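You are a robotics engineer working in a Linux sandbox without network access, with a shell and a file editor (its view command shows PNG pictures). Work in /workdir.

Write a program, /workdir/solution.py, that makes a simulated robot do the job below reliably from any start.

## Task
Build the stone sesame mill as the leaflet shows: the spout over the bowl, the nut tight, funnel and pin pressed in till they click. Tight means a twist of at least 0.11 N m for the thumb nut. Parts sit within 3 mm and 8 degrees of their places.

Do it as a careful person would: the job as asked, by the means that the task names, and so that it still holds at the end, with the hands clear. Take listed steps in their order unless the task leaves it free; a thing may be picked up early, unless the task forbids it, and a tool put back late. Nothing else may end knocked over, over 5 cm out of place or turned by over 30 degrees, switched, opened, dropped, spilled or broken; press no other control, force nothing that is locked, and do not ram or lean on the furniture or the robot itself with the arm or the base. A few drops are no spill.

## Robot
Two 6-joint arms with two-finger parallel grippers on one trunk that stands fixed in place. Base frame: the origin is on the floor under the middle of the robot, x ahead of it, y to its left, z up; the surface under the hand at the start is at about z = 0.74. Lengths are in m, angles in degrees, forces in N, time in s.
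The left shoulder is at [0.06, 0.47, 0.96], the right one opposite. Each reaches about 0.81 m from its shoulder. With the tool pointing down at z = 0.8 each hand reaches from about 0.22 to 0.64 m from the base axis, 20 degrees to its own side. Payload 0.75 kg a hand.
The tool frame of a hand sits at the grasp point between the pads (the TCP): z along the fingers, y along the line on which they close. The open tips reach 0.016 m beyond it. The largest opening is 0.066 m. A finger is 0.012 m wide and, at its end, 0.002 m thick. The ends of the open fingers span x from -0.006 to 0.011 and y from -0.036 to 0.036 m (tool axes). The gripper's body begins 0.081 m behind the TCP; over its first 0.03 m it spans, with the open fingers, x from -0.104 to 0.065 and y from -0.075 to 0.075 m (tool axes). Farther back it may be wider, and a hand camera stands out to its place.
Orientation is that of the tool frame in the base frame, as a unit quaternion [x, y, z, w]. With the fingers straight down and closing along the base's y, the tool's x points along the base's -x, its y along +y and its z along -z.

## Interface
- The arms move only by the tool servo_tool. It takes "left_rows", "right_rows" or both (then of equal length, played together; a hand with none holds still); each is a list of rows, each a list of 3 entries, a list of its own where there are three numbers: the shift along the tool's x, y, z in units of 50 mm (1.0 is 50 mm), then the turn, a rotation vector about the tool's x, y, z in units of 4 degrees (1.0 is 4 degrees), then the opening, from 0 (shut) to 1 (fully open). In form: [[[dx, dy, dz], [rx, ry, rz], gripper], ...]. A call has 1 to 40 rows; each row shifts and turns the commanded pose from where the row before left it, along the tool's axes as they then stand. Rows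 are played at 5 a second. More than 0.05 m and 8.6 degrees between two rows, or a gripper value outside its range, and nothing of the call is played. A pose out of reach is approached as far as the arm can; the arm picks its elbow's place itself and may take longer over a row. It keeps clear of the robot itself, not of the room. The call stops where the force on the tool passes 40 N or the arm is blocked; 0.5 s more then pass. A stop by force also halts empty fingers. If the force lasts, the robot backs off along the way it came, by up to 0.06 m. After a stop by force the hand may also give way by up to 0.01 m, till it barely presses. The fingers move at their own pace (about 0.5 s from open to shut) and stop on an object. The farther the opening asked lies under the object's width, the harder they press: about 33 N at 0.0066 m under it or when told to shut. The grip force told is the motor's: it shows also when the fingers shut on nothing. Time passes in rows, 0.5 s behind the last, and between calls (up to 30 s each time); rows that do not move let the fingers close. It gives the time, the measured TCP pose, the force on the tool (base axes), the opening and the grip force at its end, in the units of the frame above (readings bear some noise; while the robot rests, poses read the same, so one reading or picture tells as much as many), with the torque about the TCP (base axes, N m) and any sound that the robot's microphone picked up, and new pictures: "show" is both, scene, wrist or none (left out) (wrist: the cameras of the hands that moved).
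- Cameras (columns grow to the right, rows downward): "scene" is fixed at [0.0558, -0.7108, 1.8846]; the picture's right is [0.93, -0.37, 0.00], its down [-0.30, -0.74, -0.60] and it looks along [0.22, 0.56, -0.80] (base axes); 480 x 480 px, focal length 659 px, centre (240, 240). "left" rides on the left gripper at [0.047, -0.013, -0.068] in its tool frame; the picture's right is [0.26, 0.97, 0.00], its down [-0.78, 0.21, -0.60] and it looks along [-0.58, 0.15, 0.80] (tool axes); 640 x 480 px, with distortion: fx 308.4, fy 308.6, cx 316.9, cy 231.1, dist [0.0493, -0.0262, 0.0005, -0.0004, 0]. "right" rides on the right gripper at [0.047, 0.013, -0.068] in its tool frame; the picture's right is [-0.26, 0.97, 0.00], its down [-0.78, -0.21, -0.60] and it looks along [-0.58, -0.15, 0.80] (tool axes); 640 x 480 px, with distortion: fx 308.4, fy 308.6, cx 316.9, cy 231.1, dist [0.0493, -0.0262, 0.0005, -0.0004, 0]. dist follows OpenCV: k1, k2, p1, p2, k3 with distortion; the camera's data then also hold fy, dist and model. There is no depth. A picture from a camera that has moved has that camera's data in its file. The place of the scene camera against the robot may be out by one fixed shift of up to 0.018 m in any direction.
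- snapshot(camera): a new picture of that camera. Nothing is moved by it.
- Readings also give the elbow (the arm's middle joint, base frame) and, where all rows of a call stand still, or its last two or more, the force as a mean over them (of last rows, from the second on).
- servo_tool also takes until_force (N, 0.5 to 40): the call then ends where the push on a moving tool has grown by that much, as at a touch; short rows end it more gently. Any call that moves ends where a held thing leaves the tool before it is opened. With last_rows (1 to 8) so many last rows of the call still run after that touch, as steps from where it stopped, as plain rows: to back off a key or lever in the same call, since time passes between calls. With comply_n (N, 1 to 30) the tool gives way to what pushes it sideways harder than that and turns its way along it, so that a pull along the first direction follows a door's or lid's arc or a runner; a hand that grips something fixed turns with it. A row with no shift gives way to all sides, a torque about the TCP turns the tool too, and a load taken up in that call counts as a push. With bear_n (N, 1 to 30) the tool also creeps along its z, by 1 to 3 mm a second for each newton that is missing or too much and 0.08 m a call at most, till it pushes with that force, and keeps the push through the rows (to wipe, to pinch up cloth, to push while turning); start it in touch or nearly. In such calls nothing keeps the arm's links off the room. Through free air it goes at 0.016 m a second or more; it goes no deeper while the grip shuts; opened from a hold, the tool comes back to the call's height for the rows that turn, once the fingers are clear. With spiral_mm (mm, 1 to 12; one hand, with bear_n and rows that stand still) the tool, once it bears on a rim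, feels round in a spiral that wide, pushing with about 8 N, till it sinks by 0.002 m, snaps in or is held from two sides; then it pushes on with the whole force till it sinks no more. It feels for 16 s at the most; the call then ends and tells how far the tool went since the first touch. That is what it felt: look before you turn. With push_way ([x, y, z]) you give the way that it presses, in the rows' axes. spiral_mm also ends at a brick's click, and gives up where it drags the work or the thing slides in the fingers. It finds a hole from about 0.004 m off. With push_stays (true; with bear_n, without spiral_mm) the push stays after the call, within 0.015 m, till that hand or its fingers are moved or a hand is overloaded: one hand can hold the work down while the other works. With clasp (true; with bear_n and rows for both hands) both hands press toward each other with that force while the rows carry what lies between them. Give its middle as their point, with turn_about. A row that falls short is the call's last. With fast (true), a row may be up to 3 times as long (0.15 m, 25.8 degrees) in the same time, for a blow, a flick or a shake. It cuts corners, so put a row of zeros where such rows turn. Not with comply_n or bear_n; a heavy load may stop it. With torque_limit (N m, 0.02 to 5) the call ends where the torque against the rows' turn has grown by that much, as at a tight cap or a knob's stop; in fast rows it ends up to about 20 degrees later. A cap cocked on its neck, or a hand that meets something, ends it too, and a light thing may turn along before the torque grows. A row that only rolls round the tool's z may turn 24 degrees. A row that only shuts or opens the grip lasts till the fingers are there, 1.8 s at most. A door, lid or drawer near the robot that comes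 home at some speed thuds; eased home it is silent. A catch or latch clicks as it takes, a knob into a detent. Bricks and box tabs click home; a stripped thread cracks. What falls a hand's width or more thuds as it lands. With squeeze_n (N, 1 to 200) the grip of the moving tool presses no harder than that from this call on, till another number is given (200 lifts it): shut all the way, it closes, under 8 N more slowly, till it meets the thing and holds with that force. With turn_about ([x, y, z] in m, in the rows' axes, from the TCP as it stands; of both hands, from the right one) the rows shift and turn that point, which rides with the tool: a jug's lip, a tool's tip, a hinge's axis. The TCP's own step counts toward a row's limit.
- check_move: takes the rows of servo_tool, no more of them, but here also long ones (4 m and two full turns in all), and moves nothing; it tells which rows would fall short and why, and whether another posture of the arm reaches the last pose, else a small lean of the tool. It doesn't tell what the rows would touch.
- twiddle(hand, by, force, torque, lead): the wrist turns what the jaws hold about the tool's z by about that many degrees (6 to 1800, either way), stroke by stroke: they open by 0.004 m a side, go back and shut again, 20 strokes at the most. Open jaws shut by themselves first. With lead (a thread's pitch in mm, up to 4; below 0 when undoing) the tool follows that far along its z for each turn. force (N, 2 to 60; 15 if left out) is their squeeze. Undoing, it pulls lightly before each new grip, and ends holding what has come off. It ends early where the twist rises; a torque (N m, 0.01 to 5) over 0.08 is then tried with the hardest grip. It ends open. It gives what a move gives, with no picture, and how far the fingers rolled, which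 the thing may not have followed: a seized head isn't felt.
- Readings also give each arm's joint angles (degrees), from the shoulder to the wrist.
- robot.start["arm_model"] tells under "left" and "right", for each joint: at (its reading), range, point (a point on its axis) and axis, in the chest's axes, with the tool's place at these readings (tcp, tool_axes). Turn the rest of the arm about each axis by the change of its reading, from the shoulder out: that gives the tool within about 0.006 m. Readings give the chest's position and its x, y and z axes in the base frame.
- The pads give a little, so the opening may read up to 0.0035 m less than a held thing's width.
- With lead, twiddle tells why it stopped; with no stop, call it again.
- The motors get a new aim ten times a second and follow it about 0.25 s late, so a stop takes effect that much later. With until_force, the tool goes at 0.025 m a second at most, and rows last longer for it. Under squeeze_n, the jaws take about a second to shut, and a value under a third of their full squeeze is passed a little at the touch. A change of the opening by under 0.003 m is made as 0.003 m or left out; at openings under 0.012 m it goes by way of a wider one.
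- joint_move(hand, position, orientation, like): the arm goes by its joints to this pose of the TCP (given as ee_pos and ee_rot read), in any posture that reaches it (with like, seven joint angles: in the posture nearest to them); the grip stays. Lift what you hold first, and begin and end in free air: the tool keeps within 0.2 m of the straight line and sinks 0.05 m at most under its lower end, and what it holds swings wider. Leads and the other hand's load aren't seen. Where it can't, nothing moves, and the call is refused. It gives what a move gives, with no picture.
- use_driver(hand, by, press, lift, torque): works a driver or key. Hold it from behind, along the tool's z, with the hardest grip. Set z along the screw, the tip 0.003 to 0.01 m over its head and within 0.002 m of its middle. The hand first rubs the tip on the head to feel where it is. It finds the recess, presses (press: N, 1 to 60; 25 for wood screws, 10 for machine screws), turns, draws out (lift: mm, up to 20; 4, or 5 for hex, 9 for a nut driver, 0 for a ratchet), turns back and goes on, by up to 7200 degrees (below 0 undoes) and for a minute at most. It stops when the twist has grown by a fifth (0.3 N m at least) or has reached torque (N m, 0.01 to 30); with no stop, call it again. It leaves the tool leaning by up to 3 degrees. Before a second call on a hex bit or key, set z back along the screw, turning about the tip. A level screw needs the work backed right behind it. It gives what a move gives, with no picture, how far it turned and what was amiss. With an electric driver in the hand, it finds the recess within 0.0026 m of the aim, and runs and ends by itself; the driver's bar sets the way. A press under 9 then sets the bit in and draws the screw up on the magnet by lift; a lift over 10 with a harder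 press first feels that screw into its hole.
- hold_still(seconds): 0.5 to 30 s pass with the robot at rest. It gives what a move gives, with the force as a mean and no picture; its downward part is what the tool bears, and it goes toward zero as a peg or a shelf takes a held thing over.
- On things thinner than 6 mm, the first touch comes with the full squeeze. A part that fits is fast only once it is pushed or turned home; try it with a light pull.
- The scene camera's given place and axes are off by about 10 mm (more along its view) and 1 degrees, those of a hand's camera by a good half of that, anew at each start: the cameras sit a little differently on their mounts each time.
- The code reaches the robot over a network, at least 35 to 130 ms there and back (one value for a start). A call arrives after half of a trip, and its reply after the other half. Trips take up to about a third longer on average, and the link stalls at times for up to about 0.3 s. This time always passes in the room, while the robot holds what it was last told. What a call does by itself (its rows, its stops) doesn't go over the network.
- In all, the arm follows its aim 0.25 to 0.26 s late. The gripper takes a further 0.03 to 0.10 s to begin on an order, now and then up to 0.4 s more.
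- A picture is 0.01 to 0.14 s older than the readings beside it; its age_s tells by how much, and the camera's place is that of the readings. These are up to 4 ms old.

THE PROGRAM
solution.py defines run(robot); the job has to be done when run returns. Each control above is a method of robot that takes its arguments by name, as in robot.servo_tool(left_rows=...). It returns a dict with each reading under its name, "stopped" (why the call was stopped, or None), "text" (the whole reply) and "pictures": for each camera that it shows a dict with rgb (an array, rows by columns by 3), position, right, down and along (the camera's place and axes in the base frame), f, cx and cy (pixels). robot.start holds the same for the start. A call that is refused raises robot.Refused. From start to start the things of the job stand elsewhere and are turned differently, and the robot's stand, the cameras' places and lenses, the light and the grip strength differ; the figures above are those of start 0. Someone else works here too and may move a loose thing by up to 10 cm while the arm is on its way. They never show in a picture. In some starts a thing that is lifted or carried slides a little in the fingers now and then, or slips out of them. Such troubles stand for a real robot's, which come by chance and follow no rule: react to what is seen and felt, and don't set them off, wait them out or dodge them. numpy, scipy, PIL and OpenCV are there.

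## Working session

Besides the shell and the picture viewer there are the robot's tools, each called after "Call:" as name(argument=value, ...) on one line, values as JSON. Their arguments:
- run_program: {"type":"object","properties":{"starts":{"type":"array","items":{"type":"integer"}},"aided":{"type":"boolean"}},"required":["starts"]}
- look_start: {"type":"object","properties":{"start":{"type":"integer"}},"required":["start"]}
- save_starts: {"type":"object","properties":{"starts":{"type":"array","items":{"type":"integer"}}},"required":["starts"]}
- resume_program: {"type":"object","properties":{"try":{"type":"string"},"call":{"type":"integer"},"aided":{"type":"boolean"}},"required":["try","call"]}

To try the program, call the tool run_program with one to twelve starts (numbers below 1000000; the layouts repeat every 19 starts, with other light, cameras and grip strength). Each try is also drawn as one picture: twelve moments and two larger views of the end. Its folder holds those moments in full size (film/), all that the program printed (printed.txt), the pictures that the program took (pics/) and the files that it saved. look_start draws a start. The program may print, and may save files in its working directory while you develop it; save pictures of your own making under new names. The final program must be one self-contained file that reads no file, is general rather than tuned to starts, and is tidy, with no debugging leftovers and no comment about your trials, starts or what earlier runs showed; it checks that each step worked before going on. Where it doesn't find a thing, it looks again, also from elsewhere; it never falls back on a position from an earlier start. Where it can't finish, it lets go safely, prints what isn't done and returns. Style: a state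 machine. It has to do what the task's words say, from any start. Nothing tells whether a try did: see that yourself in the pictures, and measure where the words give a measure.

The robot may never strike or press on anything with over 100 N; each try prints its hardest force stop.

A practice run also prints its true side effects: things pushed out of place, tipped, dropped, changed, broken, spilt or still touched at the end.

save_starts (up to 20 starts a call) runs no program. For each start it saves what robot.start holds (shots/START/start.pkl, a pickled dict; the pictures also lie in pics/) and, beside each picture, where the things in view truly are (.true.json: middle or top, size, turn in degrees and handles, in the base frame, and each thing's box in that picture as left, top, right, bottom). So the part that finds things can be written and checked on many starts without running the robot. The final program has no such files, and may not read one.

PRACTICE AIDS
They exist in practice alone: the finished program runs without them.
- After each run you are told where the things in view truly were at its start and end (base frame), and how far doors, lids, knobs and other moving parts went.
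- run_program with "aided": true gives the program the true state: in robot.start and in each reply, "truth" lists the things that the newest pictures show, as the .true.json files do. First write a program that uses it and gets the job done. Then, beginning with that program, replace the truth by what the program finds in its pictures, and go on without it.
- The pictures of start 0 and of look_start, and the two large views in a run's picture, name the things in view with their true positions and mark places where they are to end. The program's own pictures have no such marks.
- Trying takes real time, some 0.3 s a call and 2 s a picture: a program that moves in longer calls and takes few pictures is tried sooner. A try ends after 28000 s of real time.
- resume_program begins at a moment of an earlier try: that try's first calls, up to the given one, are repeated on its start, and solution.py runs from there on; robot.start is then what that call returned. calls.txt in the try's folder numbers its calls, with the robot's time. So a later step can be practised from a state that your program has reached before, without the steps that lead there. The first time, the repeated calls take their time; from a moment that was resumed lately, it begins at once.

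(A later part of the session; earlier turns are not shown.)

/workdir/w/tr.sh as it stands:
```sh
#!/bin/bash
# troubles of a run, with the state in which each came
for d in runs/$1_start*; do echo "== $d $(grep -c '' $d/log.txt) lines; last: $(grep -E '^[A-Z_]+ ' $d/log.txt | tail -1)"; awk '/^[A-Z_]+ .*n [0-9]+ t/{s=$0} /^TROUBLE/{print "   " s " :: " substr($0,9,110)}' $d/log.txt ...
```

Call:
run_program(starts=[38,39,40,41,42,43,44,45,46,47,48,49], aided=true)

```text
start 38: the program ran to its end; ended at 2447 s after 1247 calls; force stops 1, the hardest at 40 N; side effects: none; picture: runs/030_start38/film.png
truly, at the start (base frame, m): mill base middle [0.434, 0.054, 0.826], turned 173.0 degrees; sesame bowl middle [0.37, -0.089, 0.765], turned 14.0 degrees; catch pan middle [0.354, 0.315, 0.756], turned -83.0 degrees; furrowed millstone middle [0.513, 0.457, 0.765], turned -128.0 degrees; runner stone middle [0.54, 0.243, 0.769], turned 79.0 degrees; brass collar middle [0.296, -0.296, 0.754], turned 95.0 degrees; wooden grip middle [0.439, -0.284, 0.771], turned -93.0 degrees; thumb nut middle [0.466, -0.376, 0.748], turned 66.0 degrees; copper funnel middle [0.613, -0.073, 0.752], turned -142.0 degrees; handle pin middle [0.461, -0.153, 0.756], turned 61.0 degrees; millstone board middle [0.436, 0.315, 0.744], turned -89.0 degrees; mill fittings board middle [0.414, -0.2, 0.751], turned -93.0 degrees
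truly, at the end (base frame, m): mill base middle [0.434, 0.054, 0.826], turned 173.0 degrees; sesame bowl middle [0.36, 0.063, 0.779], turned 144.0 degrees; catch pan middle [0.455, 0.052, 0.814], turned 174.0 degrees; furrowed millstone middle [0.469, 0.05, 0.838], turned -95.0 degrees; runner stone middle [0.468, 0.051, 0.865], turned 169.0 degrees; brass collar middle [0.469, 0.05, 0.892], turned 45.0 degrees; wooden grip middle [0.433, 0.06, 0.899], turned -139.0 degrees; thumb nut middle [0.468, 0.05, 0.907], turned 149.0 degrees; copper funnel middle [0.504, 0.044, 0.882], turned 119.0 degrees; handle pin middle [0.433, 0.059, 0.888], turned 4.0 degrees; millstone board middle [0.436, 0.315, 0.744], turned -89.0 degrees; mill fittings board middle [0.414, -0.2, 0.751], turned -93.0 degrees

start 39: the program ran to its end; ended at 1487 s after 781 calls; force stops 0; side effects: none; picture: runs/030_start39/film.png
truly, at the start (base frame, m): mill base middle [0.512, -0.094, 0.826], turned -96.0 degrees; sesame bowl middle [0.583, -0.271, 0.765], turned 120.0 degrees; catch pan middle [0.413, 0.204, 0.756], turned 107.0 degrees; furrowed millstone middle [0.616, 0.358, 0.765], turned -82.0 degrees; runner stone middle [0.566, 0.157, 0.769], turned -86.0 degrees; brass collar middle [0.521, -0.591, 0.746], turned -111.0 degrees; wooden grip middle [0.489, -0.429, 0.771], turned 10.0 degrees; thumb nut middle [0.399, -0.543, 0.748], turned 174.0 degrees; copper funnel middle [0.499, -0.277, 0.76], turned 89.0 degrees; handle pin middle [0.535, -0.377, 0.776], turned -90.0 degrees; mill fittings board middle [0.505, -0.365, 0.751], turned -90.0 degrees; millstone board middle [0.486, 0.214, 0.744], turned -86.0 degrees
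truly, at the end (base frame, m): mill base middle [0.512, -0.094, 0.826], turned -96.0 degrees; sesame bowl middle [0.504, -0.17, 0.779], turned -129.0 degrees; catch pan middle [0.514, -0.073, 0.814], turned -96.0 degrees; furrowed millstone middle [0.516, -0.059, 0.838], turned -95.0 degrees; runner stone middle [0.516, -0.059, 0.865], turned -98.0 degrees; brass collar middle [0.516, -0.059, 0.892], turned -6.0 degrees; wooden grip middle [0.51, -0.095, 0.9], turned -3.0 degrees; thumb nut middle [0.516, -0.059, 0.907], turned 147.0 degrees; copper funnel middle [0.521, -0.023, 0.882], turned 174.0 degrees; handle pin middle [0.51, -0.095, 0.889], turned -171.0 degrees; mill fittings board middle [0.504, -0.365, 0.751], turned -90.0 degrees; millstone board middle [0.486, 0.214, 0.744], turned -86.0 degrees

start 40: the program ran to its end; ended at 1559 s after 830 calls; force stops 0; side effects: none; picture: runs/030_start40/film.png
truly, at the start (base frame, m): mill base middle [0.523, 0.019, 0.826], turned -94.0 degrees; sesame bowl middle [0.388, 0.13, 0.757], turned -83.0 degrees; catch pan middle [0.439, 0.331, 0.756], turned -91.0 degrees; furrowed millstone middle [0.609, 0.409, 0.766], turned -156.0 degrees; runner stone middle [0.566, 0.256, 0.769], turned -91.0 degrees; brass collar middle [0.365, -0.326, 0.754], turned -173.0 degrees; wooden grip middle [0.465, -0.35, 0.771], turned -155.0 degrees; thumb nut middle [0.348, 0.015, 0.748], turned -62.0 degrees; copper funnel middle [0.577, -0.16, 0.76], turned 136.0 degrees; handle pin middle [0.477, -0.297, 0.756], turned -136.0 degrees; mill fittings board middle [0.496, -0.274, 0.751], turned -89.0 degrees; millstone board middle [0.491, 0.319, 0.744], turned -91.0 degrees
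truly, at the end (base frame, m): mill base middle [0.523, 0.019, 0.826], turned -94.0 degrees; sesame bowl middle [0.517, -0.058, 0.779], turned -98.0 degrees; catch pan middle [0.523, 0.04, 0.814], turned -95.0 degrees; furrowed millstone middle [0.525, 0.054, 0.838], turned 85.0 degrees; runner stone middle [0.525, 0.053, 0.865], turned -95.0 degrees; brass collar middle [0.525, 0.053, 0.892], turned -46.0 degrees; wooden grip middle [0.521, 0.017, 0.899], turned -168.0 degrees; thumb nut middle [0.525, 0.054, 0.907], turned -85.0 degrees; copper funnel middle [0.528, 0.089, 0.882], turned 14.0 degrees; handle pin middle [0.521, 0.017, 0.888], turned 172.0 degrees; millstone board middle [0.491, 0.319, 0.744], turned -91.0 degrees; mill fittings board middle [0.496, -0.274, 0.751], turned -89.0 degrees

start 41: the program ran to its end; ended at 1478 s after 772 calls; force stops 0; side effects: none; picture: runs/030_start41/film.png
truly, at the start (base frame, m): mill base middle [0.42, 0.008, 0.826], turned -89.0 degrees; sesame bowl middle [0.26, 0.041, 0.757], turned -34.0 degrees; catch pan middle [0.324, 0.344, 0.756], turned -91.0 degrees; furrowed millstone middle [0.533, 0.382, 0.764], turned -166.0 degrees; runner stone middle [0.491, 0.231, 0.769], turned 93.0 degrees; brass collar middle [0.484, -0.178, 0.754], turned 14.0 degrees; wooden grip middle [0.454, -0.367, 0.771], turned 6.0 degrees; thumb nut middle [0.272, -0.042, 0.748], turned 12.0 degrees; copper funnel middle [0.27, -0.095, 0.752], turned 47.0 degrees; handle pin middle [0.379, -0.287, 0.756], turned -43.0 degrees; mill fittings board middle [0.405, -0.265, 0.751], turned -90.0 degrees; millstone board middle [0.376, 0.332, 0.744], turned -91.0 degrees; sesame mill leaflet middle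 [0.693, 0.035, 0.873], turned -96.0 degrees
truly, at the end (base frame, m): mill base middle [0.42, 0.008, 0.826], turned -89.0 degrees; sesame bowl middle [0.421, -0.066, 0.779], turned -113.0 degrees; catch pan middle [0.421, 0.029, 0.814], turned -88.0 degrees; furrowed millstone middle [0.42, 0.043, 0.838], turned 88.0 degrees; runner stone middle [0.42, 0.043, 0.865], turned -88.0 degrees; brass collar middle [0.42, 0.043, 0.892], turned 100.0 degrees; wooden grip middle [0.419, 0.006, 0.9], turned -27.0 degrees; thumb nut middle [0.42, 0.043, 0.907], turned 118.0 degrees; copper funnel middle [0.418, 0.079, 0.882], turned 167.0 degrees; handle pin middle [0.42, 0.006, 0.889], turned -170.0 degrees; millstone board middle [0.376, 0.332, 0.744], turned -91.0 degrees; mill fittings board middle [0.405, -0.265, 0.751], turned -90.0 degrees; blue tea bowl middle [0.373, -0.688, 0.763], turned -90.0 degrees

start 42: the program ran to its end; ended at 1313 s after 698 calls; force stops 0; side effects: none; picture: runs/030_start42/film.png
truly, at the start (base frame, m): mill base middle [0.454, 0.062, 0.826], turned -99.0 degrees; sesame bowl middle [0.372, -0.397, 0.757], turned -169.0 degrees; catch pan middle [0.385, 0.338, 0.756], turned -8.0 degrees; furrowed millstone middle [0.629, 0.502, 0.764], turned 23.0 degrees; runner stone middle [0.549, 0.312, 0.769], turned -92.0 degrees; brass collar middle [0.324, 0.107, 0.746], turned 102.0 degrees; wooden grip middle [0.432, -0.309, 0.771], turned -22.0 degrees; thumb nut middle [0.336, -0.139, 0.756], turned -48.0 degrees; copper funnel middle [0.361, -0.225, 0.76], turned -111.0 degrees; handle pin middle [0.411, -0.151, 0.756], turned -120.0 degrees; mill fittings board middle [0.449, -0.208, 0.751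], turned -92.0 degrees; millstone board middle [0.476, 0.377, 0.744], turned -92.0 degrees
truly, at the end (base frame, m): mill base middle [0.454, 0.062, 0.826], turned -99.0 degrees; sesame bowl middle [0.442, -0.012, 0.779], turned -43.0 degrees; catch pan middle [0.457, 0.082, 0.814], turned -98.0 degrees; furrowed millstone middle [0.46, 0.096, 0.838], turned -9.0 degrees; runner stone middle [0.459, 0.097, 0.865], turned -98.0 degrees; brass collar middle [0.459, 0.097, 0.892], turned -28.0 degrees; wooden grip middle [0.455, 0.063, 0.899], turned -31.0 degrees; thumb nut middle [0.459, 0.096, 0.907], turned -167.0 degrees; copper funnel middle [0.464, 0.132, 0.882], turned 169.0 degrees; handle pin middle [0.455, 0.062, 0.888], turned -136.0 degrees; millstone board middle [0.476, 0.377, 0.744], turned -92.0 degrees; mill fittings board middle [0.449, -0.208, 0.751], turned -92.0 degrees; blue tea bowl middle [0.423, -0.638, 0.763], turned -90.0 degrees

start 43: the program ran to its end; ended at 1950 s after 1045 calls; force stops 3, the hardest at 40 N; side effects: none; picture: runs/030_start43/film.png
truly, at the start (base frame, m): mill base middle [0.499, 0.062, 0.826], turned -113.0 degrees; sesame bowl middle [0.607, -0.211, 0.761], turned -47.0 degrees; catch pan middle [0.398, 0.376, 0.756], turned -77.0 degrees; furrowed millstone middle [0.535, 0.548, 0.764], turned -127.0 degrees; runner stone middle [0.54, 0.333, 0.769], turned -77.0 degrees; brass collar middle [0.315, -0.103, 0.752], turned 95.0 degrees; wooden grip middle [0.43, -0.311, 0.771], turned -170.0 degrees; thumb nut middle [0.425, -0.374, 0.748], turned 68.0 degrees; copper funnel middle [0.296, -0.018, 0.752], turned 118.0 degrees; handle pin middle [0.434, -0.162, 0.756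], turned -130.0 degrees; mill fittings board middle [0.455, -0.215, 0.751], turned -90.0 degrees; millstone board middle [0.452, 0.377, 0.744], turned -77.0 degrees
truly, at the end (base frame, m): mill base middle [0.561, 0.102, 0.826], turned -114.0 degrees; sesame bowl middle [0.531, 0.032, 0.779], turned 10.0 degrees; catch pan middle [0.57, 0.121, 0.814], turned -114.0 degrees; furrowed millstone middle [0.576, 0.134, 0.838], turned -114.0 degrees; runner stone middle [0.576, 0.134, 0.865], turned -114.0 degrees; brass collar middle [0.576, 0.134, 0.892], turned 171.0 degrees; wooden grip middle [0.43, -0.311, 0.771], turned -170.0 degrees; thumb nut middle [0.576, 0.134, 0.907], turned 21.0 degrees; copper funnel middle [0.591, 0.167, 0.882], turned 14.0 degrees; handle pin middle [0.485, -0.033, 0.748], turned 135.0 degrees; millstone board middle [0.452, 0.377, 0.744], turned -77.0 degrees; blue tea bowl middle [0.423, -0.638, 0.763], turned -90.0 degrees; mill fittings board middle [0.455, -0.215, 0.751], turned -90.0 degrees
Not done: handle pin, wooden grip. The last trouble: no grasp takes the handle pin to its place.

start 44: the program ran to its end; ended at 1618 s after 816 calls; force stops 0; side effects: none; picture: runs/030_start44/film.png
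truly, at the start (base frame, m): mill base middle [0.505, -0.018, 0.826], turned -14.0 degrees; sesame bowl middle [0.504, -0.425, 0.757], turned -180.0 degrees; catch pan middle [0.43, 0.387, 0.756], turned 174.0 degrees; furrowed millstone middle [0.629, 0.439, 0.763], turned -84.0 degrees; runner stone middle [0.61, 0.264, 0.769], turned 88.0 degrees; brass collar middle [0.387, -0.438, 0.746], turned 104.0 degrees; wooden grip middle [0.472, -0.349, 0.771], turned 24.0 degrees; thumb nut middle [0.348, -0.305, 0.748], turned 76.0 degrees; copper funnel middle [0.613, -0.193, 0.76], turned 105.0 degrees; handle pin middle [0.465, -0.262, 0.756], turned 50.0 degrees; mill fittings board middle [0.505, -0.265, 0.751], turned -90.0 degrees; millstone board middle [0.513, 0.286, 0.744], turned -91.0 degrees
truly, at the end (base frame, m): mill base middle [0.505, -0.018, 0.826], turned -14.0 degrees; sesame bowl middle [0.576, -0.037, 0.781], turned 13.0 degrees; catch pan middle [0.484, -0.012, 0.814], turned -15.0 degrees; furrowed millstone middle [0.471, -0.009, 0.838], turned -106.0 degrees; runner stone middle [0.471, -0.009, 0.865], turned -11.0 degrees; brass collar middle [0.471, -0.009, 0.892], turned -65.0 degrees; wooden grip middle [0.506, -0.016, 0.899], turned -45.0 degrees; thumb nut middle [0.471, -0.009, 0.907], turned -57.0 degrees; copper funnel middle [0.436, -0.003, 0.882], turned 87.0 degrees; handle pin middle [0.506, -0.016, 0.888], turned -120.0 degrees; millstone board middle [0.513, 0.285, 0.744], turned -91.0 degrees; mill fittings board middle [0.505, -0.265, 0.751], turned -90.0 degrees

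start 45: the program ran to its end; ended at 1274 s after 652 calls; force stops 0; side effects: none; picture: runs/030_start45/film.png
truly, at the start (base frame, m): mill base middle [0.469, 0.069, 0.826], turned -92.0 degrees; sesame bowl middle [0.363, -0.228, 0.765], turned -82.0 degrees; catch pan middle [0.365, 0.318, 0.756], turned -88.0 degrees; furrowed millstone middle [0.562, 0.469, 0.766], turned -177.0 degrees; runner stone middle [0.549, 0.3, 0.769], turned -89.0 degrees; brass collar middle [0.53, -0.343, 0.752], turned 94.0 degrees; wooden grip middle [0.507, -0.296, 0.771], turned -89.0 degrees; thumb nut middle [0.398, -0.348, 0.753], turned 5.0 degrees; copper funnel middle [0.483, -0.379, 0.752], turned 119.0 degrees; handle pin middle [0.47, -0.198, 0.756], turned 73.0 degrees; mill fittings board middle [0.476, -0.215, 0.751], turned -89.0 degrees; millstone board middle [0.472, 0.36, 0.744], turned -89.0 degrees
truly, at the end (base frame, m): mill base middle [0.468, 0.069, 0.826], turned -92.0 degrees; sesame bowl middle [0.466, -0.007, 0.779], turned -23.0 degrees; catch pan middle [0.469, 0.09, 0.814], turned -91.0 degrees; furrowed millstone middle [0.47, 0.104, 0.838], turned 89.0 degrees; runner stone middle [0.469, 0.105, 0.865], turned -92.0 degrees; brass collar middle [0.469, 0.105, 0.892], turned -158.0 degrees; wooden grip middle [0.468, 0.069, 0.899], turned -98.0 degrees; thumb nut middle [0.469, 0.104, 0.907], turned 134.0 degrees; copper funnel middle [0.47, 0.141, 0.882], turned 49.0 degrees; handle pin middle [0.468, 0.068, 0.888], turned -149.0 degrees; millstone board middle [0.472, 0.36, 0.744], turned -89.0 degrees; blue tea bowl middle [0.423, -0.638, 0.763], turned -90.0 degrees; mill fittings board middle [0.476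, -0.215, 0.751], turned -89.0 degrees

start 46: the program ran to its end; ended at 1204 s after 638 calls; force stops 0; side effects: none; picture: runs/030_start46/film.png
truly, at the start (base frame, m): mill base middle [0.462, -0.03, 0.826], turned 167.0 degrees; sesame bowl middle [0.346, -0.261, 0.765], turned -137.0 degrees; catch pan middle [0.376, 0.28, 0.756], turned -82.0 degrees; furrowed millstone middle [0.531, 0.411, 0.766], turned -68.0 degrees; runner stone middle [0.513, 0.226, 0.769], turned -82.0 degrees; brass collar middle [0.53, -0.258, 0.754], turned 71.0 degrees; wooden grip middle [0.506, -0.385, 0.771], turned 80.0 degrees; thumb nut middle [0.38, -0.353, 0.756], turned -74.0 degrees; copper funnel middle [0.344, -0.424, 0.76], turned -30.0 degrees; handle pin middle [0.46, -0.366, 0.756], turned 11.0 degrees; mill fittings board middle [0.456, -0.319, 0.751], turned -83.0 degrees; millstone board middle [0.429, 0.276, 0.744], turned -82.0 degrees; sesame mill leaflet middle [0.752, 0.017, 0.873], turned -88.0 degrees
truly, at the end (base frame, m): mill base middle [0.462, -0.03, 0.826], turned 167.0 degrees; sesame bowl middle [0.389, -0.015, 0.779], turned 177.0 degrees; catch pan middle [0.482, -0.035, 0.814], turned 167.0 degrees; furrowed millstone middle [0.496, -0.038, 0.838], turned 169.0 degrees; runner stone middle [0.496, -0.038, 0.865], turned 168.0 degrees; brass collar middle [0.496, -0.038, 0.892], turned 18.0 degrees; wooden grip middle [0.461, -0.03, 0.899], turned 61.0 degrees; thumb nut middle [0.496, -0.038, 0.907], turned -11.0 degrees; copper funnel middle [0.531, -0.045, 0.882], turned 93.0 degrees; handle pin middle [0.461, -0.03, 0.888], turned -168.0 degrees; millstone board middle [0.429, 0.276, 0.744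], turned -82.0 degrees; mill fittings board middle [0.456, -0.319, 0.751], turned -83.0 degrees

start 47: the program ran to its end; ended at 1189 s after 633 calls; force stops 0; side effects: none; picture: runs/030_start47/film.png
truly, at the start (base frame, m): mill base middle [0.453, 0.017, 0.826], turned -83.0 degrees; sesame bowl middle [0.292, -0.456, 0.757], turned -136.0 degrees; catch pan middle [0.348, 0.329, 0.756], turned -93.0 degrees; furrowed millstone middle [0.543, 0.427, 0.766], turned 142.0 degrees; runner stone middle [0.472, 0.249, 0.769], turned -93.0 degrees; brass collar middle [0.35, -0.351, 0.754], turned 80.0 degrees; wooden grip middle [0.399, -0.327, 0.771], turned 13.0 degrees; thumb nut middle [0.296, -0.355, 0.756], turned 122.0 degrees; copper funnel middle [0.517, -0.158, 0.76], turned -93.0 degrees; handle pin middle [0.389, -0.247, 0.756], turned 90.0 degrees; millstone board middle [0.399, 0.315, 0.744], turned -93.0 degrees; mill fittings board middle [0.405, -0.265, 0.751], turned -90.0 degrees; sesame mill leaflet middle [0.716, -0.045, 0.873], turned -94.0 degrees
truly, at the end (base frame, m): mill base middle [0.453, 0.017, 0.826], turned -83.0 degrees; sesame bowl middle [0.46, -0.057, 0.779], turned 119.0 degrees; catch pan middle [0.451, 0.038, 0.814], turned -84.0 degrees; furrowed millstone middle [0.449, 0.052, 0.838], turned 95.0 degrees; runner stone middle [0.449, 0.052, 0.865], turned -84.0 degrees; brass collar middle [0.449, 0.053, 0.892], turned 147.0 degrees; wooden grip middle [0.453, 0.017, 0.899], turned -12.0 degrees; thumb nut middle [0.449, 0.052, 0.907], turned 84.0 degrees; copper funnel middle [0.445, 0.088, 0.882], turned -178.0 degrees; handle pin middle [0.453, 0.017, 0.888], turned -72.0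 degrees; millstone board middle [0.399, 0.315, 0.744], turned -93.0 degrees; mill fittings board middle [0.405, -0.265, 0.751], turned -90.0 degrees; blue tea bowl middle [0.373, -0.688, 0.763], turned -90.0 degrees

start 48: the program ran to its end; ended at 1305 s after 695 calls; force stops 0; side effects: none; picture: runs/030_start48/film.png
truly, at the start (base frame, m): mill base middle [0.404, 0.015, 0.826], turned 175.0 degrees; sesame bowl middle [0.318, 0.157, 0.757], turned 61.0 degrees; catch pan middle [0.326, 0.379, 0.756], turned -82.0 degrees; furrowed millstone middle [0.471, 0.5, 0.766], turned 122.0 degrees; runner stone middle [0.499, 0.311, 0.769], turned -82.0 degrees; brass collar middle [0.484, -0.232, 0.754], turned -165.0 degrees; wooden grip middle [0.39, -0.293, 0.771], turned 26.0 degrees; thumb nut middle [0.277, -0.355, 0.751], turned -108.0 degrees; copper funnel middle [0.491, -0.312, 0.76], turned 53.0 degrees; handle pin middle [0.367, -0.256, 0.756], turned -4.0 degrees; millstone board middle [0.414, 0.362, 0.744], turned -82.0 degrees; mill fittings board middle [0.394, -0.217, 0.751], turned -89.0 degrees; sesame mill leaflet middle [0.72, 0.024, 0.873], turned -87.0 degrees
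truly, at the end (base frame, m): mill base middle [0.404, 0.015, 0.826], turned 175.0 degrees; sesame bowl middle [0.328, 0.023, 0.779], turned 89.0 degrees; catch pan middle [0.424, 0.014, 0.814], turned 175.0 degrees; furrowed millstone middle [0.439, 0.012, 0.838], turned 172.0 degrees; runner stone middle [0.439, 0.012, 0.865], turned 174.0 degrees; brass collar middle [0.439, 0.012, 0.892], turned -132.0 degrees; wooden grip middle [0.403, 0.017, 0.899], turned -16.0 degrees; thumb nut middle [0.439, 0.012, 0.907], turned -5.0 degrees; copper funnel middle [0.474, 0.009, 0.882], turned 84.0 degrees; handle pin middle [0.403, 0.017, 0.888], turned -166.0 degrees; millstone board middle [0.415, 0.361, 0.744], turned -82.0 degrees; mill fittings board middle [0.394, -0.217, 0.751], turned -89.0 degrees; blue tea bowl middle [0.373, -0.638, 0.763], turned -90.0 degrees

start 49: the program ran to its end; ended at 1169 s after 630 calls; force stops 0; side effects: none; picture: runs/030_start49/film.png
truly, at the start (base frame, m): mill base middle [0.426, -0.007, 0.826], turned -164.0 degrees; sesame bowl middle [0.337, -0.176, 0.765], turned 47.0 degrees; catch pan middle [0.393, 0.29, 0.756], turned 104.0 degrees; furrowed millstone middle [0.579, 0.32, 0.766], turned -100.0 degrees; runner stone middle [0.542, 0.199, 0.769], turned -96.0 degrees; brass collar middle [0.559, -0.18, 0.754], turned 95.0 degrees; wooden grip middle [0.485, -0.347, 0.771], turned -90.0 degrees; thumb nut middle [0.337, -0.306, 0.756], turned 6.0 degrees; copper funnel middle [0.559, -0.376, 0.76], turned 131.0 degrees; handle pin middle [0.418, -0.224, 0.756], turned 172.0 degrees; millstone board middle [0.473, 0.269, 0.744], turned -96.0 degrees; mill fittings board middle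 [0.455, -0.265, 0.751], turned -90.0 degrees
truly, at the end (base frame, m): mill base middle [0.426, -0.007, 0.826], turned -164.0 degrees; sesame bowl middle [0.354, -0.028, 0.779], turned 57.0 degrees; catch pan middle [0.446, -0.002, 0.814], turned -163.0 degrees; furrowed millstone middle [0.459, 0.002, 0.838], turned -74.0 degrees; runner stone middle [0.46, 0.002, 0.865], turned -163.0 degrees; brass collar middle [0.46, 0.003, 0.892], turned 73.0 degrees; wooden grip middle [0.425, -0.011, 0.9], turned -136.0 degrees; thumb nut middle [0.459, 0.003, 0.907], turned -51.0 degrees; copper funnel middle [0.494, 0.013, 0.882], turned 116.0 degrees; handle pin middle [0.425, -0.01, 0.889], turned -176.0 degrees; mill fittings board middle [0.455, -0.265, 0.751], turned -90.0 degrees; millstone board middle [0.473, 0.269, 0.744], turned -96.0 degrees; blue tea bowl middle [0.423, -0.688, 0.763], turned -90.0 degrees
```

```bash
cd /workdir; w/tr.sh 030 14; grep -h -A3 "^VERIFY bowl" runs/030_start*/log.txt | grep -E "refit bowl|TRUTH" | sed -E 's/TRUTH base.*\|/   /' | paste - - | cut -c1-200
```

```text
== runs/030_start38 612 lines; last: FINISH  n 1245 t 2498
   PRESS handle pin n 671 t 1549 :: the left arm was stopped: stopped in row 5 (left hand): the force on the tool passed its limit at 40 N (the re
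   PICK handle pin n 736 t 1668 :: the handle pin isn't where it was
   LOCATE handle pin n 741 t 1673 :: the handle pin isn't found
   LOCATE handle pin n 870 t 1893 :: the handle pin isn't found
   PRESS handle pin n 1003 t 2121 :: the handle pin isn't where it was
   PRESS handle pin n 1060 t 2204 :: the handle pin doesn't click
== runs/030_start39 471 lines; last: FINISH  n 779 t 1716
== runs/030_start40 515 lines; last: FINISH  n 828 t 1773
   VERIFY bowl n 88 t 303 :: the bowl isn't in its place
== runs/030_start41 473 lines; last: FINISH  n 770 t 1713
   PRESS handle pin n 615 t 1443 :: the handle pin isn't where it was
== runs/030_start42 451 lines; last: FINISH  n 696 t 1609
   CARRY furrowed stone n 146 t 388 :: the left arm was stopped: stopped in row 5 (left hand): the held thing left the tool; the commanded pose is no
   CARRY handle pin n 580 t 1394 :: the right arm was stopped: stopped in row 16 (right hand): the held thing left the tool; the commanded pose is
== runs/030_start43 614 lines; last: FINISH handle pin n 1043 t 2067
   AIM bowl n 58 t 238 :: the base isn't where it was
   CARRY furrowed stone n 211 t 493 :: the left arm was stopped: stopped in row 18 (left hand): the held thing left the tool; the commanded pose is n
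   PLAN furrowed stone n 219 t 509 :: no grasp takes the furrowed stone to its place
   PLAN furrowed stone n 223 t 520 :: no grasp takes the furrowed stone to its place
   PLAN furrowed stone n 227 t 531 :: no grasp takes the furrowed stone to its place
   CARRY furrowed stone n 245 t 567 :: the left arm was stopped: stopped in row 3 (left hand): the force on the tool passed its limit at 40 N (the re
   CARRY furrowed stone n 273 t 615 :: the left arm was stopped: stopped in row 3 (left hand): the force on the tool passed its limit at 40 N (the re
   CARRY furrowed stone n 301 t 665 :: the left arm was stopped: stopped in row 3 (left hand): the force on the tool passed its limit at 40 N (the re
   PRESS handle pin n 831 t 1739 :: the handle pin isn't where it was
   LOCATE handle pin n 885 t 1814 :: the handle pin isn't found
   PLAN handle pin n 1025 t 2038 :: no grasp takes the handle pin to its place
   PLAN handle pin n 1027 t 2042 :: no grasp takes the handle pin to its place
   PLAN handle pin n 1031 t 2048 :: no grasp takes the handle pin to its place
   PLAN handle pin n 1035 t 2054 :: no grasp takes the handle pin to its place
Not done: handle pin, wooden grip. The last trouble: no grasp takes the handle pin to its place.
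== runs/030_start44 508 lines; last: FINISH  n 814 t 1788
== runs/030_start45 415 lines; last: FINISH  n 650 t 1507
== runs/030_start46 403 lines; last: FINISH  n 636 t 1459
== runs/030_start47 399 lines; last: FINISH  n 631 t 1456
== runs/030_start48 435 lines; last: FINISH  n 693 t 1574
== runs/030_start49 397 lines; last: FINISH  n 628 t 1420
   refit bowl sup 0.52 n 333 moved [ 1.1 -0.2 -1. ] [ 0.5 -0.5 -0. ]	       sesame bowl [110.   0.  39.] yaw -29 tilt 0
   refit bowl sup 0.42 n 343 moved [ 0.7 -1.2 -0.4] [ 0.4 -0.   0. ]	       sesame bowl [111.  -0.  39.] yaw -33 tilt 0
   refit bowl sup 0.51 n 288 moved [-3.3 -0.8  1.3] [-0.4  4.  -0. ]	       sesame bowl [111.  -3.  41.] yaw -41 tilt 4
   refit bowl sup 0.55 n 314 moved [-0.3 -1.7 -0.2] [ 0.   0.1 -0. ]	       sesame bowl [112.   0.  39.] yaw -4 tilt 0
   refit bowl sup 0.42 n 310 moved [-0.5  0.7 -0.1] [ 0.2 -0.1  0. ]	       sesame bowl [109.  -0.  39.] yaw -24 tilt 0
   refit bowl sup 0.60 n 281 moved [-0.9  0.6 -0.6] [ 0.1 -0.1 -0. ]	       sesame bowl [110.  -0.  39.] yaw 56 tilt 0
   refit bowl sup 0.38 n 328 moved [ 0.1 -1.1 -0.2] [ 0.3 -0.4 -0. ]	       sesame bowl [110.   1.  39.] yaw 125 tilt 0
   refit bowl sup 0.44 n 301 moved [-2.  -1.1  0.8] [-1.8  3.7  0. ]	       sesame bowl [108.  -1.  41.] yaw 27 tilt 5
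   refit bowl sup 0.50 n 318 moved [-0.1 -0.9 -0.3] [ 0.  -0.3 -0. ]	       sesame bowl [111.  -0.  39.] yaw 69 tilt 0
   refit bowl sup 0.55 n 338 moved [ 0.4 -0.6 -0.9] [ 0.1 -0.4 -0. ]	       sesame bowl [110.   2.  39.] yaw 10 tilt 0
   refit bowl sup 0.51 n 284 moved [-1.4 -0.  -0.3] [ 0.1 -0.  -0. ]	       sesame bowl [109.  -2.  39.] yaw -158 tilt 0
   refit bowl sup 0.56 n 364 moved [-1.   1.3 -0.9] [-0.  -0.4  0. ]	       sesame bowl [111.  -1.  39.] yaw -86 tilt 0
   refit bowl sup 0.55 n 326 moved [-0.7  0.  -0.2] [-0.1 -0.3 -0. ]	       sesame bowl [110.   0.  39.] yaw -139 tilt 0
```

```bash
cd /workdir; for s in 38 39 40 41 42 43 44 45 46 47 48 49; do echo == $s; grep -h "stroke h" runs/030_start$s/log.txt | sed -E 's/ +stroke h //; s/dq.*//; s/ grip [0-9.]+//' | awk '$1<1.6' | tail -9; done
```

```text
== 38
1.22 [0.0, 0.02, 0.01, 0.04, 0.01, 0.03] squeeze 11 yaw -93.0 lag [-3.  -3.1 -0.2] 
0.82 [0.01, 0.01, -0.02, 0.0, 0.06, 0.18] squeeze 11 yaw 150.0 lag [-3.1 -3.6 -1.5] 
0.75 [0.14] squeeze 13 yaw 149.0 lag [ 0.4 -0.8 -0.2] 
0.63 [0.1] squeeze 15 yaw 149.0 lag [ 0.3 -0.9 -1.4] 
0.50 [0.13] squeeze 18 yaw 149.0 lag [ 1.1 -1.1  0.2] 
0.28 [0.15] squeeze 21 yaw 149.0 lag [ 1.4 -1.1  0.6] 
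0.05 [0.12] squeeze 24 yaw 149.0 lag [ 0.5 -0.9 -0.4] 
-0.17 [0.19] squeeze 28 yaw 149.0 lag [ 1.5 -1.2 -1.2] 
== 39
1.32 [0.01, 0.02, 0.0, 0.0, -0.02, 0.03] squeeze 11 yaw -154.0 lag [ 3.8 -3.7 -0.8] 
0.87 [-0.01, 0.06, 0.16] squeeze 11 yaw 153.0 lag [ 3.2 -0.3 -1.1] 
0.79 [0.14] squeeze 13 yaw 147.0 lag [ 1.1  1.8 -0.1] 
0.57 [0.17] squeeze 15 yaw 146.0 lag [ 1.2  2.3 -0.9] 
0.34 [0.07, 0.25] squeeze 18 yaw 146.0 lag [ 2.8  2.6 -1. ] 
0.12 [0.18] squeeze 21 yaw 146.0 lag [ 1.   2.2 -0.7] 
-0.11 [0.26] squeeze 24 yaw 146.0 lag [ 1.   2.3 -0.8] 
== 40
1.50 [0.0, 0.0, 0.03, 0.02, 0.02] squeeze 11 yaw -148.0 lag [-3.4 -2.8  0.1] 
1.16 [0.02, 0.0, -0.04, 0.01, 0.02] squeeze 11 yaw 104.0 lag [-3.5 -3.2  0.4] 
0.81 [0.02, 0.01, -0.02, -0.02, 0.04] squeeze 11 yaw 11.0 lag [-3.4 -1.5 -1.1] 
0.46 [-0.02, -0.02, 0.0, -0.01, 0.11] squeeze 13 yaw -78.0 lag [-3.4 -2.7 -1.4] 
0.27 [0.34] squeeze 15 yaw -85.0 lag [ 1.1 -0.8  0.1] 
0.08 [0.26] squeeze 18 yaw -85.0 lag [ 0.8 -0.9 -0. ] 
== 41
1.35 [-0.01, -0.04, -0.06, 0.05, -0.01, -0.02] squeeze 11 yaw -14.0 lag [-3.3 -2.9  0.1] 
0.96 [0.04, -0.01, -0.04, -0.1, 0.05, -0.01] squeeze 11 yaw -134.0 lag [-3.1 -2.4 -0.2] 
0.55 [0.02, 0.0, 0.0, -0.07, 0.14] squeeze 13 yaw 127.0 lag [-2.3 -2.5 -0. ] 
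0.35 [0.21] squeeze 15 yaw 118.0 lag [ 0.9 -1.2 -1.6] 
0.13 [0.18] squeeze 18 yaw 118.0 lag [ 0.5 -1.2 -1.5] 
== 42
1.43 [-0.01, -0.02, 0.03, -0.13, -0.02, -0.06] squeeze 11 yaw 87.0 lag [-3.4 -3.8 -0.3] 
0.98 [0.0, 0.01, 0.01, -0.01, 0.0, -0.01] squeeze 11 yaw -35.0 lag [-3.4 -3.9  0.7] 
0.52 [0.0, -0.04, 0.02, -0.02, 0.02, 0.11] squeeze 13 yaw -153.0 lag [-3.1 -4.   0.4] 
0.39 [0.19] squeeze 15 yaw -167.0 lag [-0.3 -0.9 -0.4] 
0.29 [0.24] squeeze 18 yaw -167.0 lag [-1.4 -0.6 -0.2] 
== 43
1.33 [0.01, 0.01, 0.02, -0.01, 0.17] squeeze 11 yaw 33.0 lag [-1.3 -2.6  0.9] 
1.12 [0.16] squeeze 13 yaw 23.0 lag [ 1.8 -0.8 -0.1] 
0.89 [0.18] squeeze 15 yaw 21.0 lag [ 3.3 -0.6  0.9] 
0.67 [0.16] squeeze 18 yaw 21.0 lag [ 3.  -0.5  0.5] 
0.44 [0.17] squeeze 21 yaw 21.0 lag [ 3.3 -0.5 -0.2] 
0.22 [0.2] squeeze 24 yaw 21.0 lag [ 2.8 -0.6  0.1] 
== 44
1.33 [-0.03, -0.02, -0.02, 0.0, -0.03, 0.01] squeeze 11 yaw 62.0 lag [ 4.1 -4.  -0.2] 
0.90 [-0.02, -0.03, 0.02, 0.0, 0.09] squeeze 11 yaw -37.0 lag [ 3.5 -3.  -0.1] 
0.68 [0.08, 0.05, 0.09] squeeze 13 yaw -57.0 lag [ 1.5 -2.1 -1. ] 
0.46 [0.1] squeeze 15 yaw -57.0 lag [ 0.4 -0.2 -1.1] 
0.23 [0.09] squeeze 18 yaw -57.0 lag [ 0.6  0.5 -0.1] 
0.01 [0.11] squeeze 21 yaw -57.0 lag [ 0.4  0.8 -0.8] 
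-0.22 [0.04, 0.09] squeeze 24 yaw -57.0 lag [3.2 3.8 1.8] 
-0.44 [0.23] squeeze 28 yaw -57.0 lag [ 0.2  0.2 -1.2] 
-0.67 [0.23] squeeze 33 yaw -57.0 lag [ 0.3  0.5 -0.5] 
== 45
1.33 [-0.05, 0.02, 0.03, 0.01, 0.01, 0.05] squeeze 11 yaw 142.0 lag [-3.1 -2.8 -0.5] 
0.85 [0.0, 0.0, 0.03, 0.02, 0.07, 0.03] squeeze 11 yaw 22.0 lag [-3.4 -3.9 -0.2] 
0.42 [-0.02, 0.01, -0.01, 0.01, 0.0, 0.01] squeeze 13 yaw -99.0 lag [-3.5 -3.7  0.2] 
-0.02 [0.0, 0.01, 0.03, -0.02, -0.03, 0.19] squeeze 15 yaw 142.0 lag [-3.5 -4.1  0.4] 
-0.23 [0.24] squeeze 18 yaw 133.0 lag [ 0.8 -1.3  0.2] 
== 46
1.26 [0.02, 0.02, -0.04, -0.03, 0.03, 0.15] squeeze 11 yaw 3.0 lag [ 2.2 -2.9 -0.7] 
1.04 [0.28] squeeze 13 yaw -11.0 lag [ 0.1 -0.3 -0.6] 
0.81 [0.29] squeeze 15 yaw -11.0 lag [-0.2  3.5  0.9] 
== 47
1.37 [-0.02, 0.02, 0.01, -0.06, 0.03, 0.02] squeeze 11 yaw -159.0 lag [-3.5 -3.   0.3] 
0.95 [0.03, -0.02, 0.02, -0.01, 0.06, 0.25] squeeze 11 yaw 84.0 lag [-4.1 -4.2 -0.4] 
0.83 [0.1] squeeze 13 yaw 84.0 lag [-0.6 -1.1 -1.1] 
0.76 [0.09] squeeze 15 yaw 84.0 lag [-0.5 -1.   0.2] 
0.76 [0.14] squeeze 18 yaw 84.0 lag [-1.3 -1.  -1. ] 
0.59 [0.2] squeeze 21 yaw 84.0 lag [ 0.2 -1.4  0.3] 
== 48
1.43 [-0.03, -0.0, -0.01, 0.01, 0.01, 0.03] squeeze 11 yaw 140.0 lag [-2.8 -1.8 -0.6] 
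1.05 [-0.03, -0.01, 0.01, 0.04, -0.02, 0.03] squeeze 11 yaw 21.0 lag [-3.1 -2.2  1. ] 
0.58 [0.14] squeeze 11 yaw 3.0 lag [ 0.2 -1.4  0. ] 
0.43 [-0.01, 0.11] squeeze 13 yaw -5.0 lag [-1.8 -1.  -0.6] 
0.21 [0.04, 0.12] squeeze 15 yaw -5.0 lag [-1.3 -1.3  0.3] 
-0.02 [0.07, 0.17] squeeze 18 yaw -5.0 lag [-2.  -0.6 -1.4] 
-0.25 [0.09] squeeze 21 yaw -5.0 lag [-0.1 -1.3 -0.2] 
-0.47 [0.07, 0.15] squeeze 24 yaw -5.0 lag [-1.4 -0.8 -0.6] 
-0.70 [0.15] squeeze 28 yaw -5.0 lag [-1.1 -0.9 -0.6] 
== 49
1.40 [0.03, 0.01, 0.01, -0.01, 0.05, 0.0] squeeze 11 yaw 82.0 lag [-3.  -1.4 -0.2] 
1.01 [-0.01, 0.01, -0.04, 0.01, 0.03, 0.13] squeeze 11 yaw -38.0 lag [-3.3 -2.  -0.3] 
0.89 [0.14] squeeze 13 yaw -51.0 lag [-0.1 -0.9  0.6] 
0.76 [0.24] squeeze 15 yaw -52.0 lag [ 1.2 -1.2  0.9] 
0.74 [0.28] squeeze 18 yaw -52.0 lag [ 0.4 -1.  -0.3] 
```

```bash
cd /workdir; awk '/^CARRY handle/{p=1} p' runs/030_start38/log.txt | cut -c1-215 | sed -E 's/ dq \[[^]]*\]//' | head -120
```

```text
CARRY handle pin n 632 t 1479
      over lag [ 1.4 -0.1 -0.4] F [7.8, 8.4, -7.9] M [0.14, -0.18, 0.1] w 10.3 n 633
   in hand sup 0.66/0.66 [ 8.4 -0.4 11.4] moved [-0. -0.  0.] [ 0.  -0.3  0.1] wide [0.1 0.1 0. ] [-0.  -1.4  0. ] w 10.3
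LOWER handle pin n 634 t 1484
      h 20.2 stuck 0 lag [ 0.2 -0.6  0.7] F [1.0, 1.9, 4.6] M [-0.2, 0.15, 0.05] w 10.3 n 635
      h 1.4 stuck 0 lag [ 1.2 -1.5  3.2] F [1.1, 1.5, 5.4] M [-0.16, 0.14, -0.02] w 10.3 n 636
      h 0.6 stuck 1 lag [ 1.3 -1.3  5.7] F [0.7, 0.2, 10.1] M [-0.21, 0.17, -0.07] w 10.3 n 637
RELEASE handle pin n 637 t 1488
      eased lag [ 1.3 -1.3  1.1] F [1.3, 2.1, 3.7] M [0.26, -0.22, -0.05] w 10.3 n 638
CHOOSE handle pin n 640 t 1491
LOCATE handle pin n 640 t 1491
   inspect handle pin right sup 0.51 moved [ 2.1 -2.4 -0.2] tilt 96 yaw -179.9  hover 0.4 [ 0.3601 -0.1744  0.7557] [0.36, -0.171, 0.756] 56.0
PLAN handle pin n 644 t 1497
   move 5.6 right True lean 73 [-13.    0.   41.1]
AIM handle pin n 644 t 1499
   refit runner stone sup 0.53 n 218 moved [ 0.2 -0.1 -0. ] [ 0.   0.1 -0.4]
   runner turned by -0.4
PICK handle pin n 648 t 1505
   refit base sup 0.47 n 82 moved [-0.8 -1.2  0.2] [-0.   0.  -0.1]
   refit handle pin sup 0.50 n 80 moved [-0.6  0.9  0.2] [ 0.  -0.1  0.1]
   refit handle pin sup 0.50 n 237 moved [-0.4 -0.3  0.7] [0.  0.  0.1]
      down 14 lag [ 1.3 -0.7  1. ] F [-1.9, -1.8, 4.0] M [-0.2, 0.17, 0.13] w 21.2 n 653
      down 0 lag [ 0.1 -0.3  1.3] F [-1.0, -1.3, 4.9] M [-0.18, 0.14, 0.09] w 21.2 n 654
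   refit handle pin sup 0.49 n 346 moved [-0.5 -0.1  0.6] [0.  0.2 0.3]
      shut lag [ 0.1 -0.2  1.1] F [3.8, 1.6, 5.7] M [-0.12, 0.19, 0.11] w 8.6 n 656
   in hand sup 0.80/0.79 [34.9 -0.3 26.1] moved [ 0.4 -0.1 -0.6] [-0.1  0.7  0.7] wide [ 0.4 -0.1 -0.7] [-0.1  0.7  0.7] w 8.6
CARRY handle pin n 658 t 1518
      over lag [-5.9  2.6 -5.4] F [-5.0, -15.1, 1.5] M [0.07, 0.16, 0.0] w 8.6 n 659
   in hand sup 0.73/0.77 [34.9 -0.3 26.1] moved [ 0.5 -0.2 -0.6] [-0.1  1.2  0.5] wide [ 0.5 -0.2 -0.6] [-0.1  1.4  0.6] w 8.6
   refit base sup 0.48 n 82 moved [-0.9 -1.4  0.2] [-0.1  0.1 -0.2]
ENTER handle pin n 661 t 1525
      down 14 lag [-1.7  0.9 -0.9] F [-0.1, -1.4, 3.0] M [0.06, 0.19, 0.07] w 8.6 n 662
      down 0 lag [-1.4  0.  -0.8] F [-3.3, -6.4, 2.7] M [0.04, 0.21, 0.07] w 8.6 n 663
      down 14 lag [-1.2  0.7  0.4] F [0.1, 3.5, 2.3] M [-0.01, 0.06, -0.32] w 8.6 n 665
      down 0 lag [-0.1  0.3  1.5] F [0.1, 1.5, 3.5] M [-0.05, 0.07, -0.34] w 8.6 n 666
      probe 0 0 h 7.0 lag [-0.1  0.4  2.9] F [-4.2, -9.3, 8.2] M [0.04, 0.21, 0.14] w 8.6 n 667
LOWER handle pin n 667 t 1542
      h 5.6 stuck 1 lag [-0.4  0.5  5.4] F [-6.4, -14.8, 8.3] M [0.01, 0.15, 0.16] w 8.6 n 668
RELEASE handle pin n 668 t 1544
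      eased lag [-0.3  0.6  0.9] F [-3.1, -7.4, 4.6] M [-0.07, -0.05, -0.24] w 8.6 n 669
PRESS handle pin n 671 t 1549
   pressing left lean 10 [-50.  51.  50.   5.  71. -11.]
   refit handle pin sup 0.37 n 75 moved [ 0.9 -0.4 -0.1] [ 4.8 -3.8 -0.1]
      down 14 lag [ 9.1 -2.4 20. ] F [5.8, -4.8, 23.7] M [0.03, 0.41, -0.05] w 20.5 n 675
   call 676 servo_tool ['stopped in row 5 (left hand): the force on the tool passed its limit at 40 N (the readings are from after the stop); the commanded pose is now the measured one']
TROUBLE the left arm was stopped: stopped in row 5 (left hand): the force on the tool passed its limit at 40 N (the readings are from after the stop); the commanded pose is now the measured one
RECOVER handle pin n 676 t 1565
CHOOSE handle pin n 677 t 1567
FIND_MILL handle pin n 677 t 1567
   refit base sup 0.46 n 110 moved [ 0.7  0.7 -0.2] [0.1 0.  0.3]
CHOOSE handle pin n 728 t 1653
LOCATE handle pin n 728 t 1653
   on seat sup 0.26 [-0.4 -0.6  9. ] tilt 2.5
PLAN handle pin n 732 t 1660
   move 6.1 left True lean 20 [-0.9  1.1 42.8]
AIM handle pin n 732 t 1661
   refit runner stone sup 0.48 n 220 moved [-1.1 -0.2 -0.1] [ 0.  -0.1  0.7]
   runner turned by 0.4
PICK handle pin n 736 t 1668
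   refit base sup 0.45 n 45 moved [-1.3 -4.8 -0.5] [ 0. -0.  0.]
   refit handle pin sup 0.16 n 83 moved [-1.8  0.1 -0.2] [ 0.2 -0.  -0. ]
TROUBLE the handle pin isn't where it was
RECOVER handle pin n 740 t 1672
CHOOSE handle pin n 741 t 1673
LOCATE handle pin n 741 t 1673
   on seat sup 0.20 [ 0.9 -2.   6.3] tilt 1.1
   seek handle pin [([0.51, -0.057, 0.751], 0.204, 0.15, 0.069), ([0.546, 0.121, 0.773], 0.156, 0.15, 0.057), ([0.548, 0.035, 0.749], 0.15, 0.15, 0.057)]
   inspect handle pin right sup 0.09 moved [ 6.5 -0.8  1.4] tilt 96 yaw 102.5  hover 0.2 [ 0.5166 -0.0578  0.7528] [0.435, 0.048, 0.894] -178.0
   seek handle pin [([0.546, 0.121, 0.773], 0.156, 0.15, 0.057), ([0.548, 0.035, 0.749], 0.15, 0.15, 0.057), ([0.529, -0.073, 0.754], 0.147, 0.16, 0.06)]
   inspect handle pin right sup 0.17 moved [-0.4 -7.7 -4. ] tilt 95 yaw 177.5  hover -4.5 [ 0.5284 -0.0807  0.7496] [0.435, 0.048, 0.894] -178.0
   seek handle pin [([0.546, 0.121, 0.773], 0.156, 0.15, 0.057), ([0.548, 0.035, 0.749], 0.15, 0.15, 0.057), ([0.486, -0.042, 0.754], 0.143, 0.17, 0.065)]
   inspect handle pin right sup 0.09 moved [1.4 2.7 3.5] tilt 79 yaw -179.6  hover 3.9 [ 0.4878 -0.0392  0.7571] [0.435, 0.048, 0.894] -178.0
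   seek handle pin [([0.34, -0.327, 0.756], 0.206, 0.16, 0.073), ([0.244, 0.113, 0.747], 0.197, 0.21, 0.093), ([0.299, -0.32, 0.746], 0.173, 0.2, 0.085)]
   inspect handle pin left sup 0.15 moved [-2.6 -3.9  0.4] tilt 95 yaw 89.5  hover -1.3 [0.2418 0.1086 0.7478] [0.435, 0.048, 0.894] -178.0
   seek handle pin [([0.34, -0.327, 0.756], 0.206, 0.16, 0.073), ([0.299, -0.32, 0.746], 0.173, 0.2, 0.085), ([0.512, -0.333, 0.748], 0.167, 0.16, 0.065)]
   inspect handle pin right sup 0.11 moved [0.9 2.8 1.8] tilt 96 yaw 178.2  hover -7.1 [ 0.2997 -0.3176  0.7482] [0.435, 0.048, 0.894] -178.0
   seek handle pin [([0.34, -0.327, 0.756], 0.206, 0.16, 0.073), ([0.512, -0.333, 0.748], 0.167, 0.16, 0.065), ([0.435, -0.333, 0.76], 0.167, 0.13, 0.052)]
   inspect handle pin right sup 0.10 moved [ 0.4 -2.4  2.5] tilt 96 yaw -3.9  hover 4.4 [ 0.3399 -0.3289  0.7583] [0.435, 0.048, 0.894] -178.0
TROUBLE the handle pin isn't found
RECOVER handle pin n 818 t 1821
CHOOSE handle pin n 819 t 1822
FIND_MILL handle pin n 819 t 1822
   refit base sup 0.54 n 108 moved [ 0.4  0.7 -0.2] [0.1 0.  0.2]
CHOOSE handle pin n 870 t 1893
LOCATE handle pin n 870 t 1893
   on seat sup 0.20 [-0.6 -0.1  8.2] tilt 3.2
   seek handle pin [([0.511, -0.054, 0.754], 0.189, 0.16, 0.068), ([0.538, -0.068, 0.752], 0.167, 0.14, 0.058), ([0.545, 0.121, 0.776], 0.164, 0.13, 0.052)]
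   inspect handle pin right sup 0.08 moved [-1.3  4.1 -1.9] tilt 72 yaw -161.2  hover -3.1 [ 0.5099 -0.0503  0.752 ] [0.435, 0.048, 0.894] -178.0
   seek handle pin [([0.538, -0.068, 0.752], 0.167, 0.14, 0.058), ([0.545, 0.121, 0.776], 0.164, 0.13, 0.052), ([0.427, -0.08, 0.751], 0.158, 0.27, 0.106)]
   inspect handle pin right sup 0.15 moved [-1.4  5.8 -0.9] tilt 95 yaw -3.7  hover -4.3 [ 0.4254 -0.0744  0.7497] [0.435, 0.048, 0.894] -178.0
   seek handle pin [([0.538, -0.068, 0.752], 0.167, 0.14, 0.058), ([0.545, 0.121, 0.776], 0.164, 0.13, 0.052), ([0.592, 0.021, 0.765], 0.155, 0.14, 0.055)]
   inspect handle pin right sup 0.07 moved [-0.6 -3.4  0. ] tilt 95 yaw -96.5  hover -2.9 [ 0.5372 -0.0717  0.7524] [0.435, 0.048, 0.894] -178.0
   seek handle pin [([0.339, -0.326, 0.756], 0.211, 0.13, 0.061), ([0.244, 0.112, 0.748], 0.183, 0.23, 0.098), ([0.425, -0.333, 0.761], 0.174, 0.12, 0.05)]
   inspect handle pin left sup 0.13 moved [-2.1 -0.9 -0.6] tilt 97 yaw 90.9  hover -2.2 [0.2422 0.1115 0.747 ] [0.435, 0.048, 0.894] -178.0
   seek handle pin [([0.339, -0.326, 0.756], 0.211, 0.13, 0.061), ([0.425, -0.333, 0.761], 0.174, 0.12, 0.05), ([0.502, -0.337, 0.76], 0.17, 0.13, 0.056)]
   inspect handle pin right sup 0.11 moved [-2.9 -1.6  9.8] tilt 92 yaw -14.6  hover 10.9 [ 0.3357 -0.328   0.7657] [0.435, 0.048, 0.894] -178.0
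   seek handle pin [([0.425, -0.333, 0.761], 0.174, 0.12, 0.05), ([0.502, -0.337, 0.76], 0.17, 0.13, 0.056), ([0.299, -0.324, 0.756], 0.17, 0.18, 0.076)]
   inspect handle pin right sup 0.12 moved [-0.4 -2.9  3.3] tilt 95 yaw 177.7  hover 5.1 [ 0.299  -0.3271  0.7592] [0.435, 0.048, 0.894] -178.0
TROUBLE the handle pin isn't found
RECOVER handle pin n 947 t 2043
CHOOSE handle pin n 948 t 2044
FIND_MILL handle pin n 948 t 2045
   refit base sup 0.51 n 116 moved [ 0.6  0.6 -0.1] [ 0.1 -0.   0.2]
CHOOSE handle pin n 999 t 2114
LOCATE handle pin n 999 t 2114
   on seat sup 0.25 [-0.2 -0.6  8.1] tilt 2.8
PRESS handle pin n 1003 t 2121
   pressing left lean 10 [-50.  51.  48.   7.  73. -22.]
   refit handle pin sup 0.16 n 87 moved [-1.4  3.4  1.3] [ 6.9  2.2 -0. ]
TROUBLE the handle pin isn't where it was
RECOVER handle pin n 1005 t 2123
CHOOSE handle pin n 1006 t 2124
FIND_MILL handle pin n 1006 t 2125
   refit base sup 0.50 n 113 moved [ 0.7  0.3 -0.1] [ 0.1 -0.1 -0. ]
CHOOSE handle pin n 1056 t 2198
LOCATE handle pin n 1056 t 2198
   on seat sup 0.30 [-0.6 -0.   8.5] tilt 2.8
PRESS handle pin n 1060 t 2204
   pressing left lean 20 [-54.  47.  57.  19.  64. -51.]
   refit handle pin sup 0.22 n 78 moved [3.9 0.3 0.1] [ 1.1 -6.7 -0. ]
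```

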